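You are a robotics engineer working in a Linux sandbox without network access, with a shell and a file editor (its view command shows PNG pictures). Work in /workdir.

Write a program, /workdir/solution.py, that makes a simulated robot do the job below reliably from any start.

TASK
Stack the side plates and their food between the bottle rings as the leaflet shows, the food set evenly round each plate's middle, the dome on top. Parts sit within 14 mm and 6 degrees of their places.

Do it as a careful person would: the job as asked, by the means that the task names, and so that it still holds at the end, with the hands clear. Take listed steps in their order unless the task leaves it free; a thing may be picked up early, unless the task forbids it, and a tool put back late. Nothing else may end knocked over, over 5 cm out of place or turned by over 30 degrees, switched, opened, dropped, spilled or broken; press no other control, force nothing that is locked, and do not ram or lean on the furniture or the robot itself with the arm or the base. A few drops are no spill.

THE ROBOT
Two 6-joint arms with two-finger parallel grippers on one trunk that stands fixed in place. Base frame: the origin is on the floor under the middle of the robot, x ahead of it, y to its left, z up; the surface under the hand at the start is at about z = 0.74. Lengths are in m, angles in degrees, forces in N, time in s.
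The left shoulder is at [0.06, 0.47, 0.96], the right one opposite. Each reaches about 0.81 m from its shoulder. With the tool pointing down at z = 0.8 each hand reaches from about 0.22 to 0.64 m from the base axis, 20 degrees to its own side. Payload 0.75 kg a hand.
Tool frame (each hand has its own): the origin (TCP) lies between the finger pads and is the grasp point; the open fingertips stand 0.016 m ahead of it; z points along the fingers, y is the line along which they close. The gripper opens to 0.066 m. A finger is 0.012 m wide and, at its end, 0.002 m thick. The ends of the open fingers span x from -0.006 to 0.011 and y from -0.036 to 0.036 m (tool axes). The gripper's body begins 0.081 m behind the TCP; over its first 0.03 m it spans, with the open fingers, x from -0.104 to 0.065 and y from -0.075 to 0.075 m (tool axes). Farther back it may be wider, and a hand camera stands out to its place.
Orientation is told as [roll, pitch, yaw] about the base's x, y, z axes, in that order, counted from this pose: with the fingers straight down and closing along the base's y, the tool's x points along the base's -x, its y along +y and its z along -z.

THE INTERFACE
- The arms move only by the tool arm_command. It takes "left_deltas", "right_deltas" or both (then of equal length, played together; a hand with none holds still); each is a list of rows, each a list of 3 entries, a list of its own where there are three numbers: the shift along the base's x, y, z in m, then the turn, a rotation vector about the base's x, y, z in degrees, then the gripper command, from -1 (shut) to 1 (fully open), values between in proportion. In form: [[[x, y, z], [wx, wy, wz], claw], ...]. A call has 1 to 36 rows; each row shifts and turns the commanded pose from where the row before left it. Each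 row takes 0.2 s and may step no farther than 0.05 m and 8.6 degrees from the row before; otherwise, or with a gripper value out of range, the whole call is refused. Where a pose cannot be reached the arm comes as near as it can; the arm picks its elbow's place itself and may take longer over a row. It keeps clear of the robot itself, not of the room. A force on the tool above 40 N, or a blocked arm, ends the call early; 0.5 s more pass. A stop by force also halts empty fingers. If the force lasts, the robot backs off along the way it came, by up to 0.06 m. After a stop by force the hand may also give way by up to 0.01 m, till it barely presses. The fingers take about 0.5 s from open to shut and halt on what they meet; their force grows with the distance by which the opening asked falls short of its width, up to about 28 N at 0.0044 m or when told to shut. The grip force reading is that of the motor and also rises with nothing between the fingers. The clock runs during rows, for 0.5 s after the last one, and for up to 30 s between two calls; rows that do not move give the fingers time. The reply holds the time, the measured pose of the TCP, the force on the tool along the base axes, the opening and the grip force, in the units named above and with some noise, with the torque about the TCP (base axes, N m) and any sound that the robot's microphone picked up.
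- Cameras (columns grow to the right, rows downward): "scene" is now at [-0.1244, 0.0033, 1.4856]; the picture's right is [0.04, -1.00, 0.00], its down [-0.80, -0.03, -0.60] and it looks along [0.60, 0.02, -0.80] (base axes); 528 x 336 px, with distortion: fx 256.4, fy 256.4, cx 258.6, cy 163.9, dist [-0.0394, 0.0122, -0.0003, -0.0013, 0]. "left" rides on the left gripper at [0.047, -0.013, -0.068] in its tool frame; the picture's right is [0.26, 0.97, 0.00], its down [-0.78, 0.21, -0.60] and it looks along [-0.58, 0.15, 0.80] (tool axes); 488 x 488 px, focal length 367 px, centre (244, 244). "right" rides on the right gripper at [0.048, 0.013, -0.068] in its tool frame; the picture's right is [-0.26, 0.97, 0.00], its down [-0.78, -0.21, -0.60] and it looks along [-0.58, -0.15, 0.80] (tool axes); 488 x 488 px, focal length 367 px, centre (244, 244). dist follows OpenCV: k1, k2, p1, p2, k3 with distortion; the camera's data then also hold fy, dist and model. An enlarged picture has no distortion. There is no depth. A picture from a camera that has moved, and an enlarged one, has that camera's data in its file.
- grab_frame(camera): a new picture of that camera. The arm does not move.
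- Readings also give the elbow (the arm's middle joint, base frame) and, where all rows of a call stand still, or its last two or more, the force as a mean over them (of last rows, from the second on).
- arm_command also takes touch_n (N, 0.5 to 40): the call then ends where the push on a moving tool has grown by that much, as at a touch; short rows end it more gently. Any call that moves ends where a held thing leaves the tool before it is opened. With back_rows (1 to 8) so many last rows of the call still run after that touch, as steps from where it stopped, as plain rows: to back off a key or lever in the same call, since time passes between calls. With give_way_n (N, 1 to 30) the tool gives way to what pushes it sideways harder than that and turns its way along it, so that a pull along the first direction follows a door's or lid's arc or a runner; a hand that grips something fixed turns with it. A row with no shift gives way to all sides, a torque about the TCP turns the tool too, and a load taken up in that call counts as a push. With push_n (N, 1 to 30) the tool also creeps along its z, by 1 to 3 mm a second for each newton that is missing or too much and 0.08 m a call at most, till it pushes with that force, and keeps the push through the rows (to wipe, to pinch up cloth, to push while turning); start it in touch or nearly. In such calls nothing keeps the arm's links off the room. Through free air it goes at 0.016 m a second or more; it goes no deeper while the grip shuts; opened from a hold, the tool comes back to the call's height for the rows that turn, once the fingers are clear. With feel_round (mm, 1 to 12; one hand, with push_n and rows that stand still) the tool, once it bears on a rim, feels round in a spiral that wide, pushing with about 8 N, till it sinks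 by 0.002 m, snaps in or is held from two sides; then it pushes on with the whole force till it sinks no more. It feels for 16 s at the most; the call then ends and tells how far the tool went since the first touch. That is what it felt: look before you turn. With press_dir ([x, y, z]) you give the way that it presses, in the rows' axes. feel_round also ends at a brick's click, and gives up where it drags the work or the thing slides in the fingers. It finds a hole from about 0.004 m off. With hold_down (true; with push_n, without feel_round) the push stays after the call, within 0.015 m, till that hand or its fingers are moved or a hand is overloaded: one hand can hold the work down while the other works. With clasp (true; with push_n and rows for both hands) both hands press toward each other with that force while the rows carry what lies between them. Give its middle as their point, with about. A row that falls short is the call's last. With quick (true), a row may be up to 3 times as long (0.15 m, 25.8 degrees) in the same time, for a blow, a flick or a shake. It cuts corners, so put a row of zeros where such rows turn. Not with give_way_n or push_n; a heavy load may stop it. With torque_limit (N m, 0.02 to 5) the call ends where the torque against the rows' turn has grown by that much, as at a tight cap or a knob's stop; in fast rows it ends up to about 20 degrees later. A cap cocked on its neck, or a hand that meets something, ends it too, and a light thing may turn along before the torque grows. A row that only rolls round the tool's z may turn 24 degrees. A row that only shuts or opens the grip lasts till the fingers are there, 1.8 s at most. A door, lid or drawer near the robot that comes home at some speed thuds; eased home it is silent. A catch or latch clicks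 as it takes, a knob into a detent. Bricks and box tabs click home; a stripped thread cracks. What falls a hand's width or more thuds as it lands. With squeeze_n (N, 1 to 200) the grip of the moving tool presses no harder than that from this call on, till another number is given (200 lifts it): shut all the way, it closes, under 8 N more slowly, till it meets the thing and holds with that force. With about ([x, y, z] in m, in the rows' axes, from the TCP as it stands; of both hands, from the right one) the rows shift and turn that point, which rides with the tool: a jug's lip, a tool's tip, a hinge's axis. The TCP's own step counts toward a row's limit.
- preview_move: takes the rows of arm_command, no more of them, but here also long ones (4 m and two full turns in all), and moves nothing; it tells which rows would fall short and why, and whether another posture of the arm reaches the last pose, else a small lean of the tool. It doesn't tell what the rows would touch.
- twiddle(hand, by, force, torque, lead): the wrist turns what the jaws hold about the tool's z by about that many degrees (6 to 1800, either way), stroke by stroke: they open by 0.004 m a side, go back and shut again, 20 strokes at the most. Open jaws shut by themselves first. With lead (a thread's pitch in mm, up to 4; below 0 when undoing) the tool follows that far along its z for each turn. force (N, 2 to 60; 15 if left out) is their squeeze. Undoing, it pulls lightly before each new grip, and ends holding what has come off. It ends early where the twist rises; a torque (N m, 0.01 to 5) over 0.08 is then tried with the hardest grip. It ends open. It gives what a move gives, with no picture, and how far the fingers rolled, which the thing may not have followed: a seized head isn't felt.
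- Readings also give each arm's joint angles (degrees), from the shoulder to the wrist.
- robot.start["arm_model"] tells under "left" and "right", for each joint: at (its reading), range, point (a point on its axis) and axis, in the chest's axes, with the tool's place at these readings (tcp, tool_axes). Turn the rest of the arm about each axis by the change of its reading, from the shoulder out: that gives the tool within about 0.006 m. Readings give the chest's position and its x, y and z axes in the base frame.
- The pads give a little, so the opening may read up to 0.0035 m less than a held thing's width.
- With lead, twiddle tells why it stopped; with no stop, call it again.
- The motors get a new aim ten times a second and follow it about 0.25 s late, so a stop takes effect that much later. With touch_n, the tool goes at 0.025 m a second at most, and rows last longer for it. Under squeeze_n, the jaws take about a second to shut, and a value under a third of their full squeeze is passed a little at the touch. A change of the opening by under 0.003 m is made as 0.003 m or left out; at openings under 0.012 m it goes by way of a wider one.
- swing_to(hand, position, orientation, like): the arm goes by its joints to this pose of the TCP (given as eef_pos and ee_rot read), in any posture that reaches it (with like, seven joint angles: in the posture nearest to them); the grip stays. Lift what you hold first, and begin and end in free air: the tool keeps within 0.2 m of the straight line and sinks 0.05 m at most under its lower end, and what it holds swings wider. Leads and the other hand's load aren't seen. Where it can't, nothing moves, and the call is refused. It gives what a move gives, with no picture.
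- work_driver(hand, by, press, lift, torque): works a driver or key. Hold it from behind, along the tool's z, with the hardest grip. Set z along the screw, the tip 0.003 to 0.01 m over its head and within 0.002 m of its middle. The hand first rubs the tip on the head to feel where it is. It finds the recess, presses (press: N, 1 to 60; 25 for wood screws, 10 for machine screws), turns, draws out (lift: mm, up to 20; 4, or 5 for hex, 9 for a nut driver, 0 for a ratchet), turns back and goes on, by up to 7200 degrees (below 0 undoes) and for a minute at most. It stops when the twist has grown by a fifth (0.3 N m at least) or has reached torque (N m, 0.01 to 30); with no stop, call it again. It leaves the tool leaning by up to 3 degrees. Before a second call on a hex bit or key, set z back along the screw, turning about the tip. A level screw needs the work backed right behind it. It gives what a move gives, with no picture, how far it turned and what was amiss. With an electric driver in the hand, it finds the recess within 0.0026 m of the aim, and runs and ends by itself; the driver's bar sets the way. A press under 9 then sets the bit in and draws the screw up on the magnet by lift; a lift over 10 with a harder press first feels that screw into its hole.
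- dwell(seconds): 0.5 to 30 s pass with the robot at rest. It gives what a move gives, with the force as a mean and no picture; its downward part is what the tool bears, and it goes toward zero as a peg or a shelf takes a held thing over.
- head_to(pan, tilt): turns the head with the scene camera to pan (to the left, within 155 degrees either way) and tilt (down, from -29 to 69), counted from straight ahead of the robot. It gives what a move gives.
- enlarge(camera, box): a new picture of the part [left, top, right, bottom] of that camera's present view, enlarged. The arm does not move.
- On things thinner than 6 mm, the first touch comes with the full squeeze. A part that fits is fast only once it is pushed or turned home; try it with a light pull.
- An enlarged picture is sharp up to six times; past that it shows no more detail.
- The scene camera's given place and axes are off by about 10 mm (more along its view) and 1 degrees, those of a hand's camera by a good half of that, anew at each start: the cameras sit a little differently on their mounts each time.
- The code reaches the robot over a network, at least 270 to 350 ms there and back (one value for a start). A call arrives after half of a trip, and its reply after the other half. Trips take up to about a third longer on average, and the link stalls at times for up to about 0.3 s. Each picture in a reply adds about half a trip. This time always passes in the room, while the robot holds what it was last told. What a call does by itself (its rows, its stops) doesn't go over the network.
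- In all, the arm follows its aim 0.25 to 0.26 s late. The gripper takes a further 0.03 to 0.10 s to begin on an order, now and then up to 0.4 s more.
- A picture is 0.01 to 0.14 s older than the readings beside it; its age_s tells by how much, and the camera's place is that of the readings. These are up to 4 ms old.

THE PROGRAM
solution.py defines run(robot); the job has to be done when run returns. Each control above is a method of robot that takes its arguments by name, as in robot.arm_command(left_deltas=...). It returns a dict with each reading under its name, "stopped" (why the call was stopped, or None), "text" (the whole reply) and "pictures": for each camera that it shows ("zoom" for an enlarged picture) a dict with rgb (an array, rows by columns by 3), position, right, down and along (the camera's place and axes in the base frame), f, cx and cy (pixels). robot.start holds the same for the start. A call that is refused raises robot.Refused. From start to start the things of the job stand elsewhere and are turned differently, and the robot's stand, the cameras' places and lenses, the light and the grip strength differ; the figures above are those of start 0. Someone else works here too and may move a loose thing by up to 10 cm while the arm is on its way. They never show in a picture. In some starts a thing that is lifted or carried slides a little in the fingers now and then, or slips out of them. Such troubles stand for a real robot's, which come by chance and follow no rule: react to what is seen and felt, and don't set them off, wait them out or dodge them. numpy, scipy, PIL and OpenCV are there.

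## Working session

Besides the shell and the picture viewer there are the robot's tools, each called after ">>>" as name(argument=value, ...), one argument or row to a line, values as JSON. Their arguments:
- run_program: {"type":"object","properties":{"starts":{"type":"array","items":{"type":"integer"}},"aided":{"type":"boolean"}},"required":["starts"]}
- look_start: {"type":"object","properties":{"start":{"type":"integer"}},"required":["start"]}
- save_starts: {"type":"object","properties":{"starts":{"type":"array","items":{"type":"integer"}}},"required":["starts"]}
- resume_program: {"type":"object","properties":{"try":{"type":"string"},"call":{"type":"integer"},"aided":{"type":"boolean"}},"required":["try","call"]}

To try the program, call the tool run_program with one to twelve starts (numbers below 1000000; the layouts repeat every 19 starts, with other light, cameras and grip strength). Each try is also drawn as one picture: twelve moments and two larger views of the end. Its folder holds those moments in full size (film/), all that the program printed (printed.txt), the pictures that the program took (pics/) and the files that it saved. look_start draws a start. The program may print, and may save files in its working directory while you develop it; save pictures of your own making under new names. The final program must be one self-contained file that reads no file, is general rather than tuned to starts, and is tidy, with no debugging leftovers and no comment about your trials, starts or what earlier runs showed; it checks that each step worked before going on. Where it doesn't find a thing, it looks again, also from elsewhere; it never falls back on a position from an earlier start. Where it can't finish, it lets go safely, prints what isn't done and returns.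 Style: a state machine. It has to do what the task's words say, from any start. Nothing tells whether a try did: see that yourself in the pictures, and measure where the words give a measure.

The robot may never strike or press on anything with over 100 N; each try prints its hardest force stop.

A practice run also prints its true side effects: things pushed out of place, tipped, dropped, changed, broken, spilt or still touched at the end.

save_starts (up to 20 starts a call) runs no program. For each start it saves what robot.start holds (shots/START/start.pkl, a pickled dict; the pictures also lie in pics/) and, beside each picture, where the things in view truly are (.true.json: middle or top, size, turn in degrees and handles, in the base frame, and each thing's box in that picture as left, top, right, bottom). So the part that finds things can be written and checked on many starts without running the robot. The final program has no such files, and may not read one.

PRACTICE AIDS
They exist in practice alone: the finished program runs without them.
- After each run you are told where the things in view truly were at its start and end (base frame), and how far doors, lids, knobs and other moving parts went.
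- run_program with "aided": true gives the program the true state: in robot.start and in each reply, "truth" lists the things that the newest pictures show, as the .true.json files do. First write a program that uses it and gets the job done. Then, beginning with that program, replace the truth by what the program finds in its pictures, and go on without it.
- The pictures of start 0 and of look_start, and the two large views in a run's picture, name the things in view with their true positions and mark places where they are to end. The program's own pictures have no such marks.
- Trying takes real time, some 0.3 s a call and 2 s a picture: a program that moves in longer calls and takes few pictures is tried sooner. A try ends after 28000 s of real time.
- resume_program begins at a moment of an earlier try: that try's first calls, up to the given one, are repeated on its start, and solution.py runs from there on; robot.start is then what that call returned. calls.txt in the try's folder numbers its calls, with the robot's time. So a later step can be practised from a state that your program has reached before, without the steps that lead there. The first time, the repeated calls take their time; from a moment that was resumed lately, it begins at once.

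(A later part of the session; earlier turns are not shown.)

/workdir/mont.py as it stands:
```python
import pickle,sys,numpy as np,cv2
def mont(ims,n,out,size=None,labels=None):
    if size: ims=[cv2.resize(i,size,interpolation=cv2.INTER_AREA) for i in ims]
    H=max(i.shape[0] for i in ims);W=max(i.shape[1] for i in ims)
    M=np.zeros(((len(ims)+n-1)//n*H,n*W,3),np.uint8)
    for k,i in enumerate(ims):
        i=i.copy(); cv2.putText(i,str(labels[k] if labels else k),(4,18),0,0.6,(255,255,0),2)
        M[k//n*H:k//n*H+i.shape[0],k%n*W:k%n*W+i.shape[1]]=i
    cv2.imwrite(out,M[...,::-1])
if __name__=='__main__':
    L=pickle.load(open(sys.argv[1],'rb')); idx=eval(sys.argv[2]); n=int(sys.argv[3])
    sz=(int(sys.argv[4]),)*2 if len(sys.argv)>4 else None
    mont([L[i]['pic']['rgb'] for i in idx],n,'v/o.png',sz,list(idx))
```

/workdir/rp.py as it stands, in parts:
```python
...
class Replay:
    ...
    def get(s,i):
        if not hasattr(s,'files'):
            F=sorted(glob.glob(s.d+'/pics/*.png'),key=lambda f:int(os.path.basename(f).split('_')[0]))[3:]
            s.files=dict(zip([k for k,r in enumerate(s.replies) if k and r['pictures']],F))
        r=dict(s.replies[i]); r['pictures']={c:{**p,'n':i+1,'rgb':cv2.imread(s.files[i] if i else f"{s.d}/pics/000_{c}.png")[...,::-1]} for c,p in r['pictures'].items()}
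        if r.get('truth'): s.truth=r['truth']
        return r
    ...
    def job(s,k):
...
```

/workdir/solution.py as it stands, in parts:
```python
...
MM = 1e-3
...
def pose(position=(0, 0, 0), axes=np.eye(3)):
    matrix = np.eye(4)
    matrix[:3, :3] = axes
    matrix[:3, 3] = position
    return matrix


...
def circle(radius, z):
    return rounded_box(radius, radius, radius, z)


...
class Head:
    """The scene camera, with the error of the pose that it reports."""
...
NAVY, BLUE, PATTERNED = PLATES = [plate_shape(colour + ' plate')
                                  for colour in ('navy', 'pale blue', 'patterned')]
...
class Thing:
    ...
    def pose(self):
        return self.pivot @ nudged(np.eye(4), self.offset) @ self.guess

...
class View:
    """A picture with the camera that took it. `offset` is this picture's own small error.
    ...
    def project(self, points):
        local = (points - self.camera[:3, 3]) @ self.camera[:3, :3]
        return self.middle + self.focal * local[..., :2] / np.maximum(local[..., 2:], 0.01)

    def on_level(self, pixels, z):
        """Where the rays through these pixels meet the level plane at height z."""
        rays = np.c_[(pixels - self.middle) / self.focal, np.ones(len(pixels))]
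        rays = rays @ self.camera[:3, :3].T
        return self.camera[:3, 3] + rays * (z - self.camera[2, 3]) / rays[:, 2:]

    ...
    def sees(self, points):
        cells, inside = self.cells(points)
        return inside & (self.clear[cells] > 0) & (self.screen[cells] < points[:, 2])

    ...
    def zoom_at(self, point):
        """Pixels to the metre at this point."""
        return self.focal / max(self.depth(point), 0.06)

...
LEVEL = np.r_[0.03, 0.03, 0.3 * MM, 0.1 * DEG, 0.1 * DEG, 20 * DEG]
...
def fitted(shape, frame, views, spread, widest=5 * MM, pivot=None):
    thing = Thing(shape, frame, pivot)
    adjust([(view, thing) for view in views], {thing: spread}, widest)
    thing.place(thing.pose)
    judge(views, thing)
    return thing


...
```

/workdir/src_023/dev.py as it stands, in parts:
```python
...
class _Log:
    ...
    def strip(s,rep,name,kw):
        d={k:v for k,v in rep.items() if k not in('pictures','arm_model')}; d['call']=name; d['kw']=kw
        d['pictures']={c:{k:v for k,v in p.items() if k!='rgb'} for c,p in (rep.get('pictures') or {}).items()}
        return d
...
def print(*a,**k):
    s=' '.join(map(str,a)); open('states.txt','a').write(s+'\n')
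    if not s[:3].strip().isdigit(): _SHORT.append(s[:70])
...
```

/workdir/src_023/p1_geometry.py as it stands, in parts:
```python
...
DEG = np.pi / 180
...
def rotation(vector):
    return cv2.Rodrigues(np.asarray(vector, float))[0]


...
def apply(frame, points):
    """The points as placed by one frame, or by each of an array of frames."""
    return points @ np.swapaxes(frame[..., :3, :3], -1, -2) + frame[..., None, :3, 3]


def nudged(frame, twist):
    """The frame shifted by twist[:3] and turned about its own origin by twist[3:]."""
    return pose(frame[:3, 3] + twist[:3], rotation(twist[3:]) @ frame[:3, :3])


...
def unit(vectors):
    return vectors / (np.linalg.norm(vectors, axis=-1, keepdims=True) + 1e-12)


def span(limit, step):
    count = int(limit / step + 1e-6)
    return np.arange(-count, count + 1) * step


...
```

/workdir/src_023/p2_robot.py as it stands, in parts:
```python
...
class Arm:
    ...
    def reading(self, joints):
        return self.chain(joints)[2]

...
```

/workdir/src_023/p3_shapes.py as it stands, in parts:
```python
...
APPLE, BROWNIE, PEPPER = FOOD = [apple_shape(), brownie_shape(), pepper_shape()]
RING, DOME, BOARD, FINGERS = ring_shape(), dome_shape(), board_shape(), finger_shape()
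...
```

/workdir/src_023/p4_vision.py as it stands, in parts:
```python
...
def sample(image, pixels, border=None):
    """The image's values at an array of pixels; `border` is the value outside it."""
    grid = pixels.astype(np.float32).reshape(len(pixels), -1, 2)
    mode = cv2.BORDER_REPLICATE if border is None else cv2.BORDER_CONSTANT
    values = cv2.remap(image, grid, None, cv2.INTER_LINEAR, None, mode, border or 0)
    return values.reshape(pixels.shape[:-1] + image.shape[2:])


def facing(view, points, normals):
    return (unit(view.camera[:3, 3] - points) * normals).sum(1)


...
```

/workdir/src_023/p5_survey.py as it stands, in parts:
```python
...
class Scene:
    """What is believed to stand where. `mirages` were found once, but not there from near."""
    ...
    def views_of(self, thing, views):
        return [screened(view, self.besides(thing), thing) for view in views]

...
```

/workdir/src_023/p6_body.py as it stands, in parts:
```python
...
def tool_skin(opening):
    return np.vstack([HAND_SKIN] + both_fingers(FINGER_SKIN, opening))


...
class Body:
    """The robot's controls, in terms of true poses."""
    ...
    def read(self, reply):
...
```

```bash
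cd /workdir; for r in runs/018_*; do echo $r; grep -E "check +(navy|pale|patt)" $r/states.txt | cut -c1-130; done; cat rp.py
```

```text
runs/018_start64
  8 c91  check    navy(7 7 0 y0 t0/0) open 65.9 s0.88 goal-err navy(5 7 0 y0 t0/0) [0s]
 48 c273 check    pale(-1 8 0 y0 t0/0) open 65.5 s0.95 goal-err pale(-2 7 0 y0 t0/0) [0s]
 56 c310 check    pale(7 7 0 y0 t0/0) open 65.7 s0.87 goal-err pale(6 5 0 y0 t0/0) [0s]
117 c573 check    patt(10 5 0 y0 t0/0) open 65.9 s0.72 goal-err patt(9 7 0 y0 t0/0) [0s]
runs/018_start65
  8 c93  check    navy(-5 -4 -0 y0 t0/0) open 65.9 s0.92 goal-err navy(-1 -6 0 y0 t0/0) [0s]
 65 c342 check    pale(-6 -3 1 y0 t0/0) open 65.9 s0.89 goal-err pale(-6 -4 0 y0 t0/0) [0s]
165 c852 check    patt(-4 -6 -0 y0 t0/0) open 65.5 s0.71 goal-err patt(-7 -4 0 y0 t0/0) [0s]
runs/018_start68
 60 c330 check    pale(5 2 0 y0 t0/0) open 66.0 s0.83 goal-err pale(2 2 0 y0 t0/0) [0s]
106 c530 check    patt(8 0 0 y0 t0/0) open 66.0 s0.68 goal-err patt(6 1 0 y0 t0/0) [0s]
runs/018_start69
  8 c91  check    navy(-2 -7 -0 y0 t0/0) open 65.7 s0.87 goal-err navy(-3 -7 0 y0 t0/0) [0s]
 48 c274 check    pale(1 -3 0 y0 t0/0) open 66.0 s0.94 goal-err pale(1 -2 0 y0 t0/0) [0s]
 56 c308 check    pale(-2 -7 -0 y0 t0/0) open 66.0 s0.82 goal-err pale(-1 -8 0 y0 t0/0) [0s]
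112 c552 check    patt(0 -8 -0 y0 t0/0) open 65.7 s0.71 goal-err patt(-2 -5 0 y0 t0/0) [0s]
runs/018_start70
  8 c93  check    navy(1 -2 0 y0 t0/0) open 66.0 s0.90 goal-err navy(1 -1 0 y0 t0/0) [0s]
 56 c320 check    pale(4 -1 0 y0 t0/0) open 66.0 s0.96 goal-err pale(2 -0 0 y0 t0/0) [0s]
 64 c356 check    pale(1 -1 0 y0 t0/0) open 65.8 s0.90 goal-err pale(1 -2 0 y0 t0/0) [0s]
104 c534 check    patt(1 -2 1 y0 t0/0) open 66.0 s0.73 goal-err patt(4 -3 0 y0 t0/0) [0s]
runs/018_start71
  8 c91  check    navy(-0 -1 4 y0 t1/0) open 65.5 s0.85 goal-err navy(1 1 0 y0 t0/0) [0s]
 56 c300 check    pale(3 0 1 y0 t0/0) open 65.8 s0.94 goal-err pale(3 1 0 y0 t0/0) [0s]
104 c518 check    patt(3 -1 0 y0 t0/0) open 65.8 s0.90 goal-err patt(3 -2 0 y0 t0/0) [0s]
119 c583 check    patt(5 2 1 y0 t0/0) open 66.0 s0.71 goal-err patt(6 -4 0 y0 t0/0) [0s]
runs/018_start72
  8 c94  check    navy(0 -1 0 y0 t0/0) open 66.1 s0.86 goal-err navy(-1 -1 0 y0 t0/0) [0s]
 56 c307 check    pale(1 3 -0 y0 t0/0) open 66.1 s0.95 goal-err pale(2 2 0 y0 t0/0) [0s]
 64 c344 check    pale(1 -1 1 y0 t0/0) open 66.1 s0.86 goal-err pale(0 0 0 y0 t0/0) [0s]
110 c556 check    patt(1 -1 1 y0 t0/0) open 66.1 s0.60 goal-err patt(-1 1 0 y0 t0/0) [1s]
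runs/018_start73
  8 c91  check    navy(-9 -6 0 y0 t0/0) open 66.0 s0.86 goal-err navy(-8 -7 0 y0 t0/0) [0s]
 57 c308 check    pale(1 -4 0 y0 t0/0) open 66.0 s0.94 goal-err pale(1 -2 0 y0 t0/0) [0s]
 65 c349 check    pale(-9 -6 0 y0 t0/0) open 66.0 s0.86 goal-err pale(-6 -7 0 y0 t0/0) [0s]
111 c547 check    patt(-6 -9 -0 y0 t0/0) open 66.0 s0.71 goal-err patt(-7 -7 0 y0 t0/0) [0s]
runs/018_start74
  8 c88  check    navy(-2 -4 0 y0 t0/0) open 65.7 s0.84 goal-err navy(-1 -3 0 y0 t0/0) [0s]
 56 c295 check    pale(-2 -3 1 y0 t0/0) open 65.7 s0.83 goal-err pale(-4 -5 0 y0 t0/0) [0s]
 96 c471 check    patt(-0 -6 0 y0 t0/0) open 65.7 s0.78 goal-err patt(-2 -6 0 y0 t0/0) [0s]
runs/018_start75
  8 c97  check    navy(-3 -4 0 y0 t0/0) open 65.8 s0.85 goal-err navy(-6 -2 0 y0 t0/0) [0s]
 48 c283 check    pale(-2 -1 0 y0 t0/0) open 65.5 s0.96 goal-err pale(-3 -0 0 y0 t0/0) [0s]
 56 c321 check    pale(-3 -4 0 y0 t0/0) open 65.8 s0.86 goal-err pale(-3 -3 0 y0 t0/0) [0s]
 96 c502 check    patt(-1 -5 0 y0 t0/0) open 65.5 s0.71 goal-err patt(-3 -3 0 y0 t0/0) [0s]
"offline replay of a logged state"
from lib import *
import zlib
SH={s.name:s for s in PLATES+FOOD+[RING,DOME,BOARD]}
class Replay:
    class Refused(Exception): pass
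    def __init__(s,d):
        s.d=d if '/' in d else glob.glob(f'/workdir/runs/{d}')[0]; L=pickle.load(open(s.d+'/log.pkl','rb')); s.replies,s.snaps,s.tables=L['replies'],L['snaps'],L['tables']; s.i=1; s.start=s.get(0)
    def get(s,i):
        if not hasattr(s,'files'):
            F=sorted(glob.glob(s.d+'/pics/*.png'),key=lambda f:int(os.path.basename(f).split('_')[0]))[3:]
            s.files=dict(zip([k for k,r in enumerate(s.replies) if k and r['pictures']],F))
        r=dict(s.replies[i]); r['pictures']={c:{**p,'n':i+1,'rgb':cv2.imread(s.files[i] if i else f"{s.d}/pics/000_{c}.png")[...,::-1]} for c,p in r['pictures'].items()}
        if r.get('truth'): s.truth=r['truth']
        return r
    def pic(s,name):
        while s.replies[s.i]['call']!=name:
            if 'left_width' in s.replies[s.i]: s.body.read(s.replies[s.i])
            s.i+=1
        s.i+=1; return s.get(s.i-1)
    def grab_frame(s,**k): return s.pic('grab_frame')
    def enlarge(s,**k): return s.pic('enlarge')
    def arm_command(s,**k):
        if s.i<len(s.replies) and s.replies[s.i]['call'] in('arm_command','head_to','swing_to'): s.i+=1
        return next(r for r in s.replies[:s.i][::-1] if 'left_width' in r)
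    head_to=swing_to=arm_command
    def job(s,k):
        n=copy.deepcopy(s.snaps[k]); j=Job(s); b=s.body=j.body; s.i=n['call']; s.truth=n['truth']
        for a,v in zip(b.arms,n['arms']): vars(a).update(v)
        b.head.offset=n['head']; b.calibrated=n['calibrated']
        if n['overview']: b.overview=s.get(n['overview']-1)['pictures']['zoom']
        T=j.scene.things=[Thing(SH[a],p) for a,p in n['things']]
        for t,f in zip(T,n.get('flags',[])): t.doubtful,t.seen_close,t.usual_misfit,t.trapped=(*f,False)[:4]
        if n.get('place') is not None: j.place=j.places[n['place']]
        if n['table']: j.scene.table=Ground(np.frombuffer(zlib.decompress(s.tables[n['table']]),np.float32).reshape(MAP_SHAPE).clip(trunk_heights()))
        j.site,j.holding=n['site'],n['holding']
        for p,(a,f) in zip(j.places,n['places']): p.tries,p.filled=a,f
        m=n['move']
        if m: j.move=Transfer(**{**{k:v for k,v in m.items() if k in Transfer.__dataclass_fields__},'arm':b.arms[m['arm']],'thing':T[m['thing']] if isinstance(m['thing'],int) else Thing(SH[m['thing'][0]],m['thing'][1])})
        return j
    def err(s,t):
        c=[u for u in s.truth if shape_of(u['name']) is t.shape]
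        if not c: return None
        u=min(c,key=lambda u:np.linalg.norm(u['centre']-t.centre))
        return np.r_[(t.centre-u['centre'])/MM,wrapped(heading(t.pose)-u['yaw']*DEG,2*np.pi/t.shape.symmetry)/DEG if t.shape.symmetry else 0,tilt(t.pose)/DEG,u['tilt']].round(1)
```

```bash
cd /workdir; python3 - <<'E'
import glob,os,json,cv2,numpy as np
from mont import mont
F=sorted(glob.glob('runs/023_start203/pics/*.png'),key=lambda f:int(os.path.basename(f).split('_')[0]))
H=[f for f in F if 'left' in f or 'right' in f][24:]
print(len(H))
mont([cv2.imread(f)[...,::-1] for f in H],12,'v/o.png',(150,150),[os.path.basename(f).split('_')[0] for f in H])
E
```

```text
72
```

View /workdir/v/o.png

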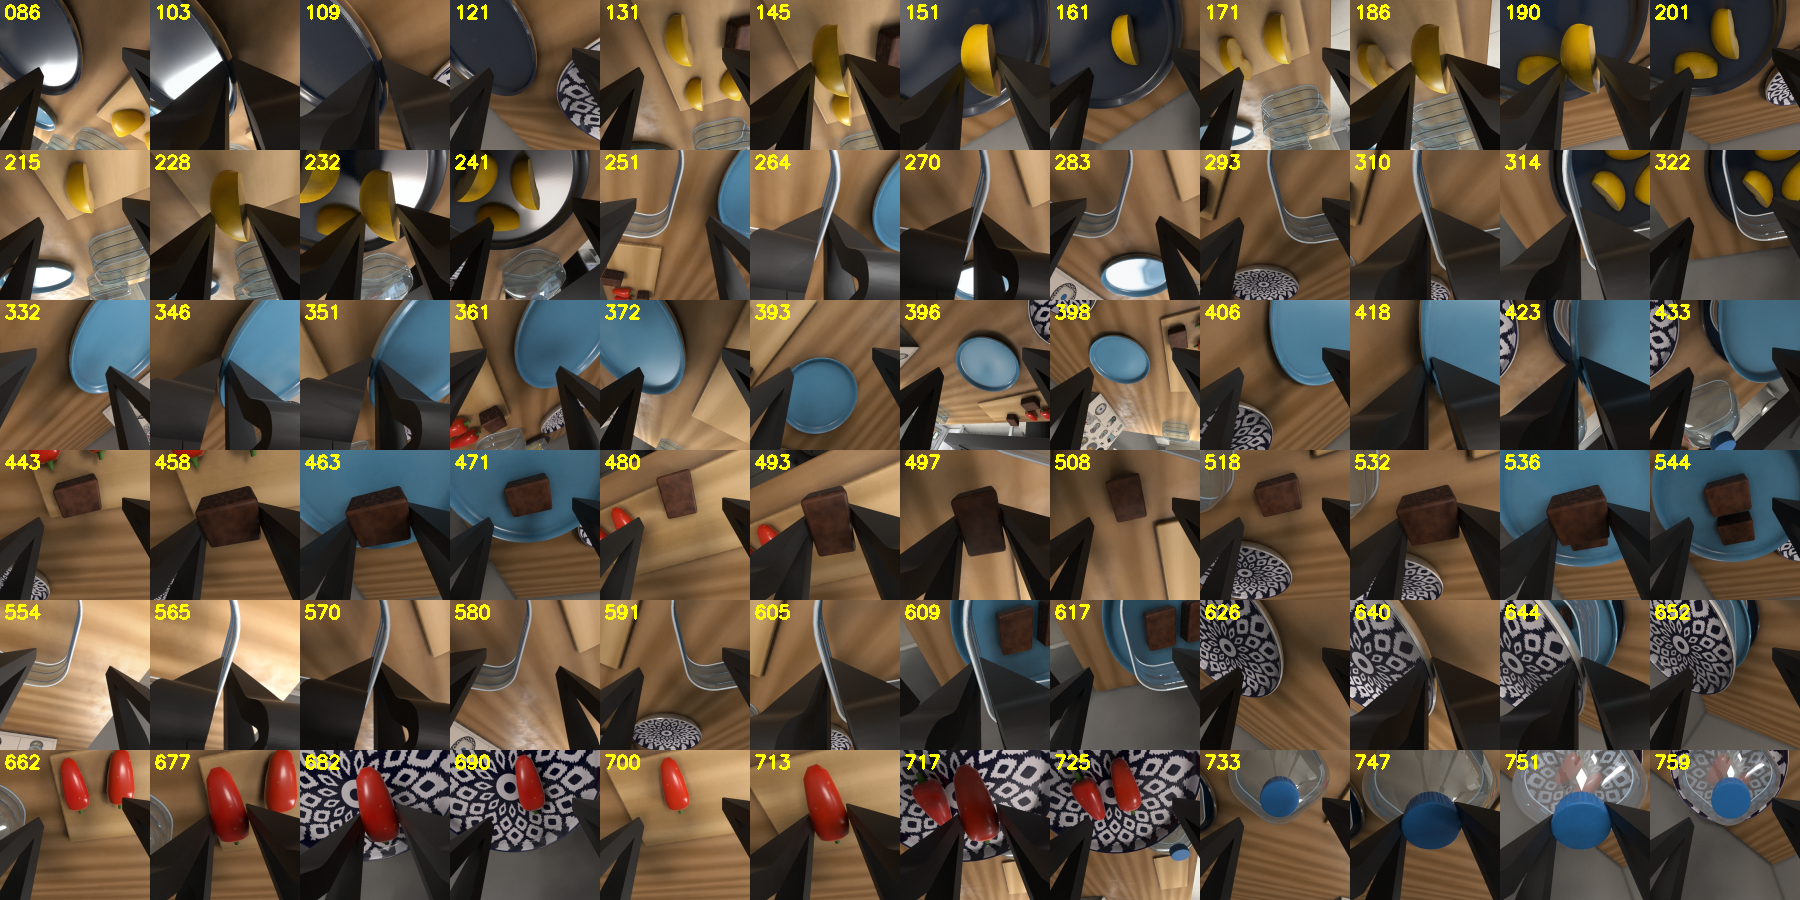

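```bash
cd /workdir; ls runs/023_start203/pics/3[6-9]*.png | xargs -n1 basename | tr '\n' ' '; python3 - <<'E'
import glob,os,json,cv2,numpy as np
from solution import *
from mont import mont
np.set_printoptions(precision=1,suppress=True)
F=sorted(glob.glob('runs/023_start203/pics/*.png'),key=lambda f:int(os.path.basename(f).split('_')[0]))
H=[f for f in F if 361<=int(os.path.basename(f).split('_')[0])<=407]
ims=[];L=[]
def load(f):
    d=json.load(open(f[:-4]+'.json')); d['rgb']=cv2.imread(f)[...,::-1]; return View(d,Head())
v=load([f for f in H if '373_' in f][0]); c=v.on_level(np.array([v.rgb.shape[1::-1]])/2,.75)[0]
print()
for f in H:
    v=load(f)
    if 'zoom' in f:
        if v.sees(circle(.1,0)+c).mean()<.9: continue
        t=fitted(BLUE,pose(c),[v],LEVEL,25*MM); print(os.path.basename(f),t.centre/MM,'%.2f'%t.score)
        p=v.project(c[None])[0]; r=int(.15*v.zoom_at(c)); ims.append(cv2.getRectSubPix(v.rgb,(2*r,2*r),tuple(map(float,p))))
    elif '372' in f or '406' in f: ims.append(v.rgb)
    else: continue
    L.append(os.path.basename(f)[:3])
mont(ims,5,'v/o.png',(260,260),L)
E
```

```text
361_left.png 362_zoom.png 364_zoom.png 365_zoom.png 366_zoom.png 367_zoom.png 372_right.png 373_zoom.png 374_zoom.png 375_zoom.png 376_zoom.png 377_zoom.png 386_zoom.png 387_zoom.png 388_zoom.png 389_zoom.png 390_zoom.png 393_right.png 396_right.png 398_right.png 
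362_zoom.png [515.7 -25.1 750.1] 0.50
366_zoom.png [515.2 -24.9 750. ] 0.96
373_zoom.png [515.5 -24.9 750.1] 0.53
376_zoom.png [515.1 -25.  750. ] 0.57
388_zoom.png [526.8 -76.6 750.1] 0.96
390_zoom.png [526.8 -76.5 750.1] 0.95
402_zoom.png [526.8 -76.6 750.1] 0.95
407_zoom.png [527.2 -76.5 750.1] 0.93
```

View /workdir/v/o.png

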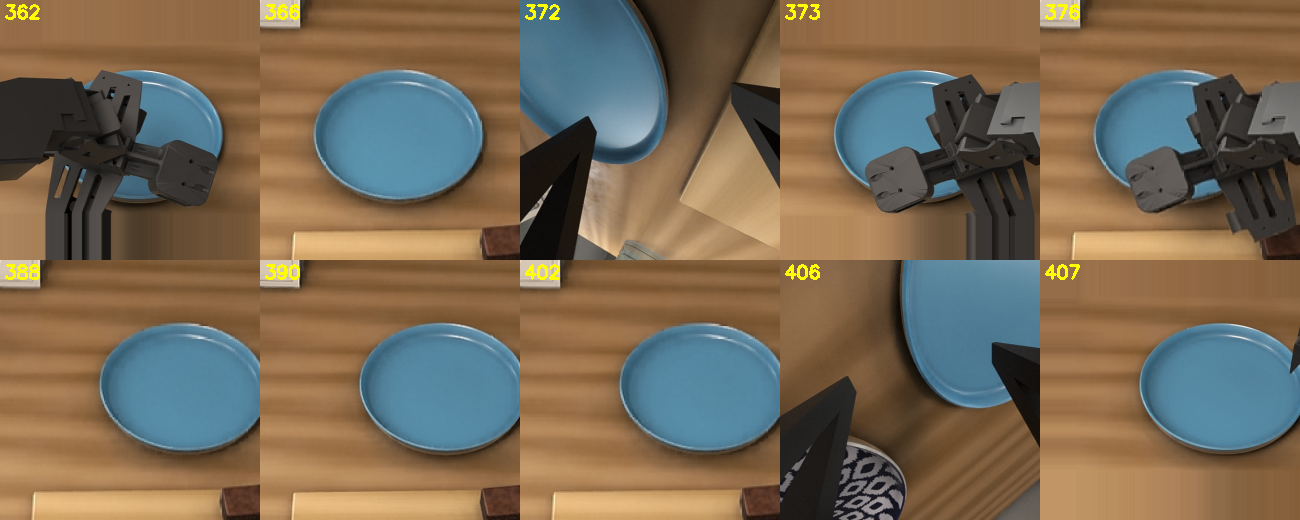

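```bash
cd /workdir; cat > t_jump.py <<'E'
from rp import *
np.set_printoptions(precision=0,suppress=True)
n=0
for d in sorted(glob.glob('runs/01[1-9]_*')+glob.glob('runs/02[0-2]_*')):
    if not os.path.exists(d+'/log.pkl'): continue
    L=pickle.load(open(d+'/log.pkl','rb')); R=L['replies']; S=L['snaps']; calls=np.array([s['call'] for s in S]); prev=None; n+=1; last=None
    for i,r in enumerate(R):
        if 'left_width' in r: before,last=last,r
        T=r.get('truth')
        if not T: continue
        if prev:
            pi,P=prev
            for name in {u['name'] for u in T}:
                a=[np.array(u['centre']) for u in P if u['name']==name]; b=[np.array(u['centre']) for u in T if u['name']==name]
                gone=[p for p in a if min(np.linalg.norm(p-q) for q in b)>.012]; new=[q for q in b if a and min(np.linalg.norm(p-q) for p in a)>.012]
                if len(gone)==1==len(new) and abs(gone[0][2]-new[0][2])<.011 and np.linalg.norm(gone[0]-new[0])<.13:
                    k=np.searchsorted(calls,i,'right')-1; k0=np.searchsorted(calls,pi,'right')-1
                    if any(s['holding'] for s in S[max(k0-1,0):k+1]): continue
                    dist=min(np.linalg.norm(np.array(last[h+'_eef_pos'])-gone[0]) for h in('left','right'))
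                    m=S[k]['move']; mt=m and (S[k]['things'][m['thing']][0] if isinstance(m['thing'],int) else '?')
                    print(d[5:],name[:12],'c%d-%d'%(pi,i),'t%.0f'%last['time'],S[k0]['state'],S[k]['state'],mt,(new[0]-gone[0])*1e3,'tcp %.0f'%(dist*1e3))
        prev=i,T
print(n,'logs')
E
timeout 550 python3 t_jump.py | cut -c1-140 | tail -60
```

```text
012_start4 apple piece c152-153 t406 recover recover apple piece [-15.  -1.   0.] tcp 32
012_start4 apple piece c153-154 t414 recover survey None [-27.   7.   0.] tcp 534
012_start9 navy side pl c96-97 t297 survey approach navy plate [-54. -69.   0.] tcp 124
014_start7 bottle ring c460-461 t914 survey approach bottle ring [ 56. -51.   0.] tcp 93
014_start7 patterned si c809-810 t1610 survey approach pepper [  4. -12.   1.] tcp 87
014_start7 bottle dome c809-810 t1610 survey approach pepper [ 23. -46.   2.] tcp 31
014_start7 bottle dome c849-850 t1751 search search None [ -4. -31.   5.] tcp 67
015_start12 bottle ring c925-926 t2037 survey approach bottle ring [67. 20.  0.] tcp 95
015_start9 bottle dome c39-40 t136 calibrate calibrate None [  9. -74.   0.] tcp 172
018_start64 bottle ring c449-450 t851 survey approach bottle ring [13. 90.  0.] tcp 91
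018_start65 bottle ring c541-542 t1018 grip grip bottle ring [  3. -12.   0.] tcp 64
018_start65 bottle ring c689-690 t1310 approach approach bottle ring [ -5. -15.   0.] tcp 65
018_start65 bottle ring c735-736 t1501 survey approach bottle ring [11. -1. -8.] tcp 48
018_start65 bottle ring c736-737 t1502 approach approach bottle ring [16. -8.  3.] tcp 58
018_start69 patterned si c524-525 t1039 survey approach patterned plate [95.  6.  0.] tcp 123
018_start70 bottle dome c45-46 t163 calibrate calibrate None [ 13. -70.   0.] tcp 361
018_start71 patterned si c544-545 t1013 grip grip patterned plate [  9. -10.   0.] tcp 77
018_start75 bottle dome c45-46 t152 calibrate calibrate None [-32. -83.   0.] tcp 166
020_start77 navy side pl c62-63 t198 calibrate approach navy plate [ 37. -73.   0.] tcp 125
020_start78 patterned si c616-617 t1227 survey approach patterned plate [60. 68.  0.] tcp 123
020_start82 bottle ring c463-464 t919 survey approach bottle ring [75. 58.  0.] tcp 89
021_start87 bottle ring c215-216 t505 survey approach bottle ring [40. 50.  0.] tcp 91
021_start88 bottle ring c605-606 t1185 survey approach bottle ring [61. 48.  0.] tcp 90
021_start89 pale blue si c277-278 t595 survey approach pale blue plate [45. 57.  0.] tcp 122
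021_start90 navy side pl c72-73 t221 grip grip navy plate [-19. -59.   0.] tcp 92
021_start97 bottle dome c336-337 t740 survey approach pale blue plate [-12.  57.   0.] tcp 130
022_start101 bottle dome c45-46 t148 calibrate calibrate None [-28. -52.   0.] tcp 243
022_start103 bottle ring c99-100 t280 approach approach bottle ring [31. 48.  0.] tcp 89
022_start99 bottle ring c176-177 t393 survey approach bottle ring [ 38. -72.   0.] tcp 91
73 logs
```

```bash
cd /workdir; cat > t_jump2.py <<'E'
from rp import *
from scipy.spatial import cKDTree
np.set_printoptions(precision=0,suppress=True)
for run,c0,c1 in [('015_start9',39,40),('018_start70',45,46),('018_start75',45,46),('022_start101',45,46),('021_start97',336,337)]:
    r=Replay(run); R=r.replies
    dome=lambda i:next(u for u in R[i]['truth'] if 'dome' in u['name'])
    a,b=dome(c0),dome(c1); print(run,R[c0]['call'],R[c1]['call'],np.array(a['centre'])*1e3,np.array(b['centre'])*1e3,'yaw',a['yaw'],b['yaw'],'tilt',a['tilt'],b['tilt'])
    body=Body(r); i=max(i for i in range(c1) if 'left_width' in R[i]); body.read(R[i])
    tree=cKDTree(apply(pose(a['centre'],rotation(a['yaw']*DEG*Z)),DOME.skin))
    for arm in body.arms:
        rows=R[c1]['kw'].get(arm.name+'_deltas')
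        if rows:
            t=arm.reading(arm.joints); d=[]
            for s,w,_ in rows:
                t=nudged(t,np.r_[s,np.array(w)*DEG]); d.append(tree.query(apply(t,tool_skin(.066)))[0].min())
            print('   ',arm.name,len(rows),'rows, least gap to the dome %.0f mm'%(min(d)*1e3),'stopped',R[c1]['stopped'])
E
python3 t_jump2.py
```

```text
015_start9 grab_frame arm_command [ 387. -268.  792.] [ 396. -342.  792.] yaw -78.0 -76.0 tilt 0 0
    right 26 rows, least gap to the dome 68 mm stopped None
018_start70 grab_frame arm_command [ 332. -275.  792.] [ 345. -345.  792.] yaw 152.0 151.0 tilt 0 0
    right 31 rows, least gap to the dome 83 mm stopped None
018_start75 grab_frame arm_command [ 381. -448.  792.] [ 349. -531.  792.] yaw -79.0 -78.0 tilt 0 0
    right 27 rows, least gap to the dome 66 mm stopped None
022_start101 grab_frame arm_command [ 390. -394.  792.] [ 362. -446.  792.] yaw -74.0 -72.0 tilt 0 0
    right 27 rows, least gap to the dome 60 mm stopped None
021_start97 enlarge arm_command [ 383. -383.  792.] [ 371. -326.  792.] yaw -94.0 -94.0 tilt 0 0
    right 23 rows, least gap to the dome 50 mm stopped None
```

```bash
cd /workdir; python3 - <<'E'
from rp import *
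np.set_printoptions(precision=0,suppress=True)
for run,c0,c1 in [('021_start90',61,80),('022_start103',97,102)]:
    r=Replay(run); R=r.replies
    for i in range(c0,c1):
        x=R[i]
        if x['call']!='arm_command': continue
        h='left' if 'left_deltas' in x['kw'] else 'right'; u=[u for u in x['truth'] if ('navy' if '90' in run else 'ring') in u['name']]; u=min(u,key=lambda u:np.linalg.norm(np.array(u['centre'])-x[h+'_eef_pos']))
        print(run,i,'t%.1f'%x['time'],len(x['kw'][h+'_deltas']),np.array(x[h+'_eef_pos'])*1e3,np.array(u['centre'])*1e3,u['tilt'],np.array(x[h+'_ft_force']),x[h+'_width'])
E
sed -n 1,14p runs/021_start90/states.txt | cut -c1-130 | tail -9
```

```text
021_start90 62 t208.4 35 [475.   4. 786.] [536. -95. 750.] 0 [-10.  11.   3.] 0.066
021_start90 63 t210.1 4 [476.   1. 798.] [536. -95. 750.] 0 [ 8. -8. -6.] 0.066
021_start90 70 t215.4 2 [477.   2. 799.] [536. -95. 750.] 0 [ 7. -7. -5.] 0.0201
021_start90 71 t217.2 5 [479.  -2. 791.] [536. -95. 750.] 0 [-9. 11.  3.] 0.0201
021_start90 72 t218.5 2 [478.  -4. 786.] [536. -95. 750.] 0 [-10.  11.   3.] 0.0201
021_start90 73 t221.2 8 [484. -19. 756.] [ 517. -154.  750.] 0 [-10.  14.   5.] 0.0201
021_start90 74 t222.4 2 [484. -19. 756.] [ 517. -154.  750.] 0 [-0. -0.  2.] 0.0201
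021_start90 75 t223.6 2 [485. -18. 755.] [ 517. -154.  750.] 0 [-6.  7.  4.] 0.0198
021_start90 76 t225.1 2 [486. -17. 755.] [ 517. -154.  750.] 0 [-5.  4.  4.] 0.0
021_start90 77 t226.5 2 [486. -16. 755.] [ 517. -154.  750.] 0 [-7.  8.  4.] 0.0159
021_start90 78 t229.7 11 [476.   3. 795.] [ 517. -154.  750.] 0 [ 12. -13.  -5.] 0.0159
021_start90 79 t234.7 20 [447. 214. 949.] [ 517. -154.  750.] 0 [ 7. -7. -1.] 0.0159
022_start103 99 t274.9 21 [ 351. -181.  979.] [367.  99. 770.] 0 [-7. -7. -3.] 0.066
022_start103 100 t279.8 20 [350.  37. 831.] [398. 147. 770.] 0 [ -9. -16.   1.] 0.066
022_start103 101 t281.4 4 [349.  39. 838.] [398. 147. 770.] 0 [ 0. -1. -5.] 0.066
  2 c61  decide   left navy plate cost 3.3 w4/20 to [52.9 40.5 75. ] tilt 0>0 [0s]
  3 c61  approach navy(3 -2 -0 y0 t0/0) open 66.0 s0.90 [1s]
  4 c69  grip     navy(22 57 -0 y0 t0/0) open 0.0 F[-5.  4.  4.] [0s]
grip: the fingers did not close on the navy plate
  5 c76  recover  navy(22 57 -0 y0 t0/0) open 15.9 [0s]
  6 c78  survey   n=14 ?navy(22 57 -0 y0 t0/0) [1s]
  7 c85  decide   [0s]
  8 c85  inspect  navy(22 57 -0 y0 t0/0) -> navy(3 -4 -0 y0 t0/0) s0.93  [1s]
  9 c95  survey   n=14  [1s]
```

```bash
cd /workdir; cat > t_ud.py <<'E'
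from rp import *
from mont import mont
ims=[];lab=[]
for d in sorted(glob.glob('runs/01[1-9]_*')+glob.glob('runs/02[0-2]_*')):
    if not os.path.exists(d+'/log.pkl'): continue
    R=pickle.load(open(d+'/log.pkl','rb'))['replies']; r=None; last={}; seen=[]
    for i,x in enumerate(R):
        for u in x.get('truth') or []:
            if 'brownie' in u['name'] and u['tilt']>60:
                key=round(u['tilt']/90); seen.append(key)
                for c,p in x['pictures'].items():
                    if c in('left','right') and i-last.get(key,-99)>45:
                        v=np.array(u['centre'])-p['position']
                        if .125<np.linalg.norm(v)<.2 and unit(v)@p['along']>.9:
                            r=r or Replay(d); V=View(r.get(i)['pictures'][c],Head()); q=V.project(np.array([u['centre']]))[0]
                            ims.append(cv2.getRectSubPix(V.rgb,(240,240),tuple(map(float,q)))); lab.append('%s %d'%(d[-3:].strip('t'),u['tilt'])); last[key]=i
    if seen: print(d,set(seen))
mont(ims[:24],8,'v/o.png',(190,190),lab)
E
timeout 550 python3 t_ud.py
```

```text
runs/020_start79 {2}
runs/020_start81 {1, 2}
runs/020_start83 {1, 2}
runs/020_start85 {1, 2}
```

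View /workdir/v/o.png

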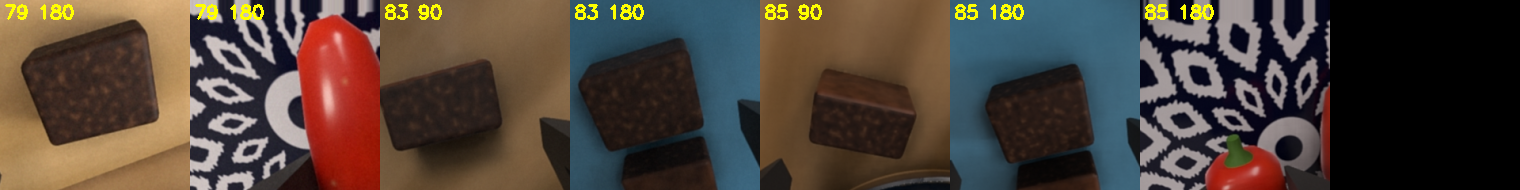

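```bash
cd /workdir; cat > t_cr.py <<'E'
from rp import *
import sys
HALF=np.array([22.5,17,13])*MM
out=[]
class Stop(Exception): pass
def faces(view,frame):
    for ax in range(3):
        for sg in(1,-1):
            n=np.eye(3)[ax]*sg; a,b=[i for i in range(3) if i!=ax]
            u,v=np.meshgrid(span(HALF[a]-4*MM,.5*MM),span(HALF[b]-4*MM,.5*MM))
            P=apply(frame,(n*HALF+u[...,None]*np.eye(3)[a]+v[...,None]*np.eye(3)[b]).reshape(-1,3))
            f=facing(view,P,(frame[:3,:3]@n)[None]).mean()
            if f>.25 and view.sees(P).mean()>.98:
                yield ax,sg,f,view.zoom_at(P[0])*MM,sample(view.rgb.astype(np.float32),view.project(P).reshape(u.shape+(2,))),(frame[:3,:3]@n)[2]
runs=sorted(glob.glob('runs/018_*')+glob.glob('runs/020_*')+glob.glob('runs/021_*')+glob.glob('runs/016_*'))[int(sys.argv[1])::2]
orig=Scene.measure
for d in runs:
    if not os.path.exists(d+'/log.pkl'): continue
    r=Replay(d)
    for k,s in enumerate(r.snaps):
        m=s['move']; nm=m and isinstance(m['thing'],int) and s['things'][m['thing']][0]
        if s['state'] in('approach','check') and nm=='brownie' or s['state']=='inspect' and any(t[0]=='brownie' and f[0] for t,f in zip(s['things'],s.get('flags',[]))):
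            def meas(self,thing,views,reach=0.0):
                if thing.shape is BROWNIE and orig(self,thing,views,reach):
                    u=min([u for u in r.truth if 'brownie' in u['name']],key=lambda u:np.linalg.norm(u['centre']-thing.centre),default=None)
                    if u:
                        for vi,v in enumerate(self.views_of(thing,views)):
                            for f in faces(v,thing.pose): out.append((d[5:],k,s['state'],vi,isinstance(v.rig,Head),u['tilt'])+f)
                raise Stop
            Scene.measure=meas
            try: getattr(r.job(k),s['state'])()
            except Stop: pass
            except Exception as e: print(d,k,repr(e)[:60])
pickle.dump(out,open('v/cr%s.pkl'%sys.argv[1],'wb')); print(len(out))
E
(timeout 570 python3 t_cr.py 0 > a0.txt 2>&1 & timeout 570 python3 t_cr.py 1 > a1.txt 2>&1; wait); tail -n 4 a0.txt a1.txt
cat > t_cr2.py <<'E'
import pickle,numpy as np,cv2
np.set_printoptions(precision=1,suppress=True,linewidth=200)
D=pickle.load(open('v/cr0.pkl','rb'))+pickle.load(open('v/cr1.pkl','rb'))
def grain(p,a=1.5,b=4):
    l=np.log(p[...,0]+p[...,1]+10); d=cv2.GaussianBlur(l,(0,0),a)-cv2.GaussianBlur(l,(0,0),b); return 100*np.median(np.abs(d))*1.48
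def red(p): r,g,b=np.median(p.reshape(-1,3),0); return 100*(r-g)/(r+g+10)
G={}
for run,k,st,vi,head,tilt,ax,sg,f,zoom,p,up in D:
    if tilt<30: kind='crust' if up>.8 else 'side'
    elif tilt>150: kind='under' if up>.8 else 'side'
    else: kind='t90 ax%d'%ax
    G.setdefault(('head' if head else 'near' if zoom>1.8 else 'far',kind,f>.55),[]).append((grain(p),red(p),np.median(p[...,0]),grain(p,1,2.5)))
for key in sorted(G):
    a=np.array(G[key]); print(key,len(a),*[np.percentile(a[:,i],[0,5,50,95,100]) for i in (0,1,2)])
E
python3 t_cr2.py
```

```text
==> a0.txt <==
346

==> a1.txt <==
511
('far', 'crust', np.False_) 3 [1.  1.2 2.1 2.2 2.2] [ 6.6  7.7 17.3 19.2 19.5] [ 48.4  52.8  92.5 175.4 184.6]
('far', 'crust', np.True_) 41 [1.7 1.9 2.3 2.9 2.9] [10.8 13.7 19.  22.3 26.1] [ 41.2  47.8  67.8 110.8 118.3]
('far', 'side', np.False_) 13 [2.7 2.8 4.1 5.2 5.2] [ 1.9  2.4 10.2 20.2 21. ] [ 7.7 10.  26.1 59.6 72.1]
('far', 'side', np.True_) 19 [3.6 4.  5.1 6.3 7.2] [-0.4  3.7 12.3 23.5 25.7] [12.6 15.4 26.2 36.1 53.1]
('far', 't90 ax0', np.False_) 2 [4.6 4.6 4.7 4.9 4.9] [14.  14.2 15.6 17.  17.2] [22.1 23.5 35.6 47.7 49. ]
('far', 't90 ax1', np.False_) 1 [3.5 3.5 3.5 3.5 3.5] [17.2 17.2 17.2 17.2 17.2] [28.8 28.8 28.8 28.8 28.8]
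('far', 't90 ax1', np.True_) 6 [2.9 3.1 4.6 5.6 5.7] [12.4 12.6 14.9 19.7 19.9] [24.5 25.6 40.6 51.5 53.2]
('far', 't90 ax2', np.True_) 10 [3.7 3.7 4.  4.6 4.8] [11.9 12.  13.1 14.8 15.1] [55.4 55.5 61.9 67.9 68.1]
('far', 'under', np.False_) 1 [2.2 2.2 2.2 2.2 2.2] [11.2 11.2 11.2 11.2 11.2] [84.8 84.8 84.8 84.8 84.8]
('far', 'under', np.True_) 2 [3.7 3.8 4.7 5.7 5.8] [12.4 12.7 15.3 17.9 18.1] [56.2 57.4 68.7 79.9 81.2]
('head', 'crust', np.True_) 148 [1.3 1.9 2.8 3.  3.3] [ 8.5 12.7 21.4 25.1 27. ] [ 50.2  54.6  72.1 114.5 139.5]
('head', 'side', np.False_) 195 [2.6 3.7 5.4 6.5 7.4] [-7.  -2.8 12.8 21.4 26.7] [18.2 21.2 34.1 51.  70.7]
('head', 'side', np.True_) 133 [4.1 4.6 5.6 6.7 8.5] [-0.3  3.1 11.8 23.1 25.3] [17.  23.4 30.3 45.6 50. ]
('head', 't90 ax0', np.False_) 1 [4.7 4.7 4.7 4.7 4.7] [18.9 18.9 18.9 18.9 18.9] [31.2 31.2 31.2 31.2 31.2]
('head', 't90 ax1', np.True_) 8 [5.8 5.8 6.1 6.6 6.7] [14.2 14.2 17.5 18.2 18.2] [31.9 32.  36.5 49.3 49.6]
('head', 't90 ax2', np.False_) 1 [2.1 2.1 2.1 2.1 2.1] [20.7 20.7 20.7 20.7 20.7] [78. 78. 78. 78. 78.]
('head', 't90 ax2', np.True_) 7 [2.9 2.9 5.  5.3 5.4] [12.6 12.6 12.8 21.8 21.9] [41.6 45.  63.6 64.5 64.5]
('head', 'under', np.True_) 5 [5.3 5.3 5.4 6.1 6.1] [15.2 15.3 16.1 18.5 18.7] [36.6 37.4 46.6 61.3 62.6]
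('near', 'crust', np.False_) 2 [2.3 2.4 3.6 4.9 5. ] [14.1 14.2 15.7 17.3 17.4] [31.  32.2 43.3 54.4 55.6]
('near', 'crust', np.True_) 204 [1.5 2.  2.7 2.8 5.1] [11.4 13.9 20.7 24.5 26.9] [ 37.4  49.   75.1 100.1 111.5]
('near', 'side', np.False_) 37 [2.5 2.8 4.3 5.6 6.4] [-1.2  2.1 12.7 19.8 26.1] [18.3 20.6 34.4 51.8 57.1]
('near', 'side', np.True_) 8 [4.  4.  5.  6.6 6.8] [ 1.6  1.9  7.7 16.7 17.3] [19.  19.6 24.3 57.7 59.9]
('near', 't90 ax1', np.True_) 3 [4.4 4.5 5.  6.6 6.8] [11.9 12.  12.8 18.2 18.8] [39.6 39.8 42.  42.9 43. ]
('near', 't90 ax2', np.False_) 2 [1.1 1.1 1.5 1.9 1.9] [20.6 20.7 21.6 22.4 22.5] [26.  28.  46.  63.9 65.9]
('near', 't90 ax2', np.True_) 1 [5.1 5.1 5.1 5.1 5.1] [20. 20. 20. 20. 20.] [21.9 21.9 21.9 21.9 21.9]
('near', 'under', np.True_) 4 [5.4 5.4 5.6 5.7 5.8] [16.1 16.1 17.  18.3 18.5] [35.5 36.2 43.6 59.4 61.6]
```

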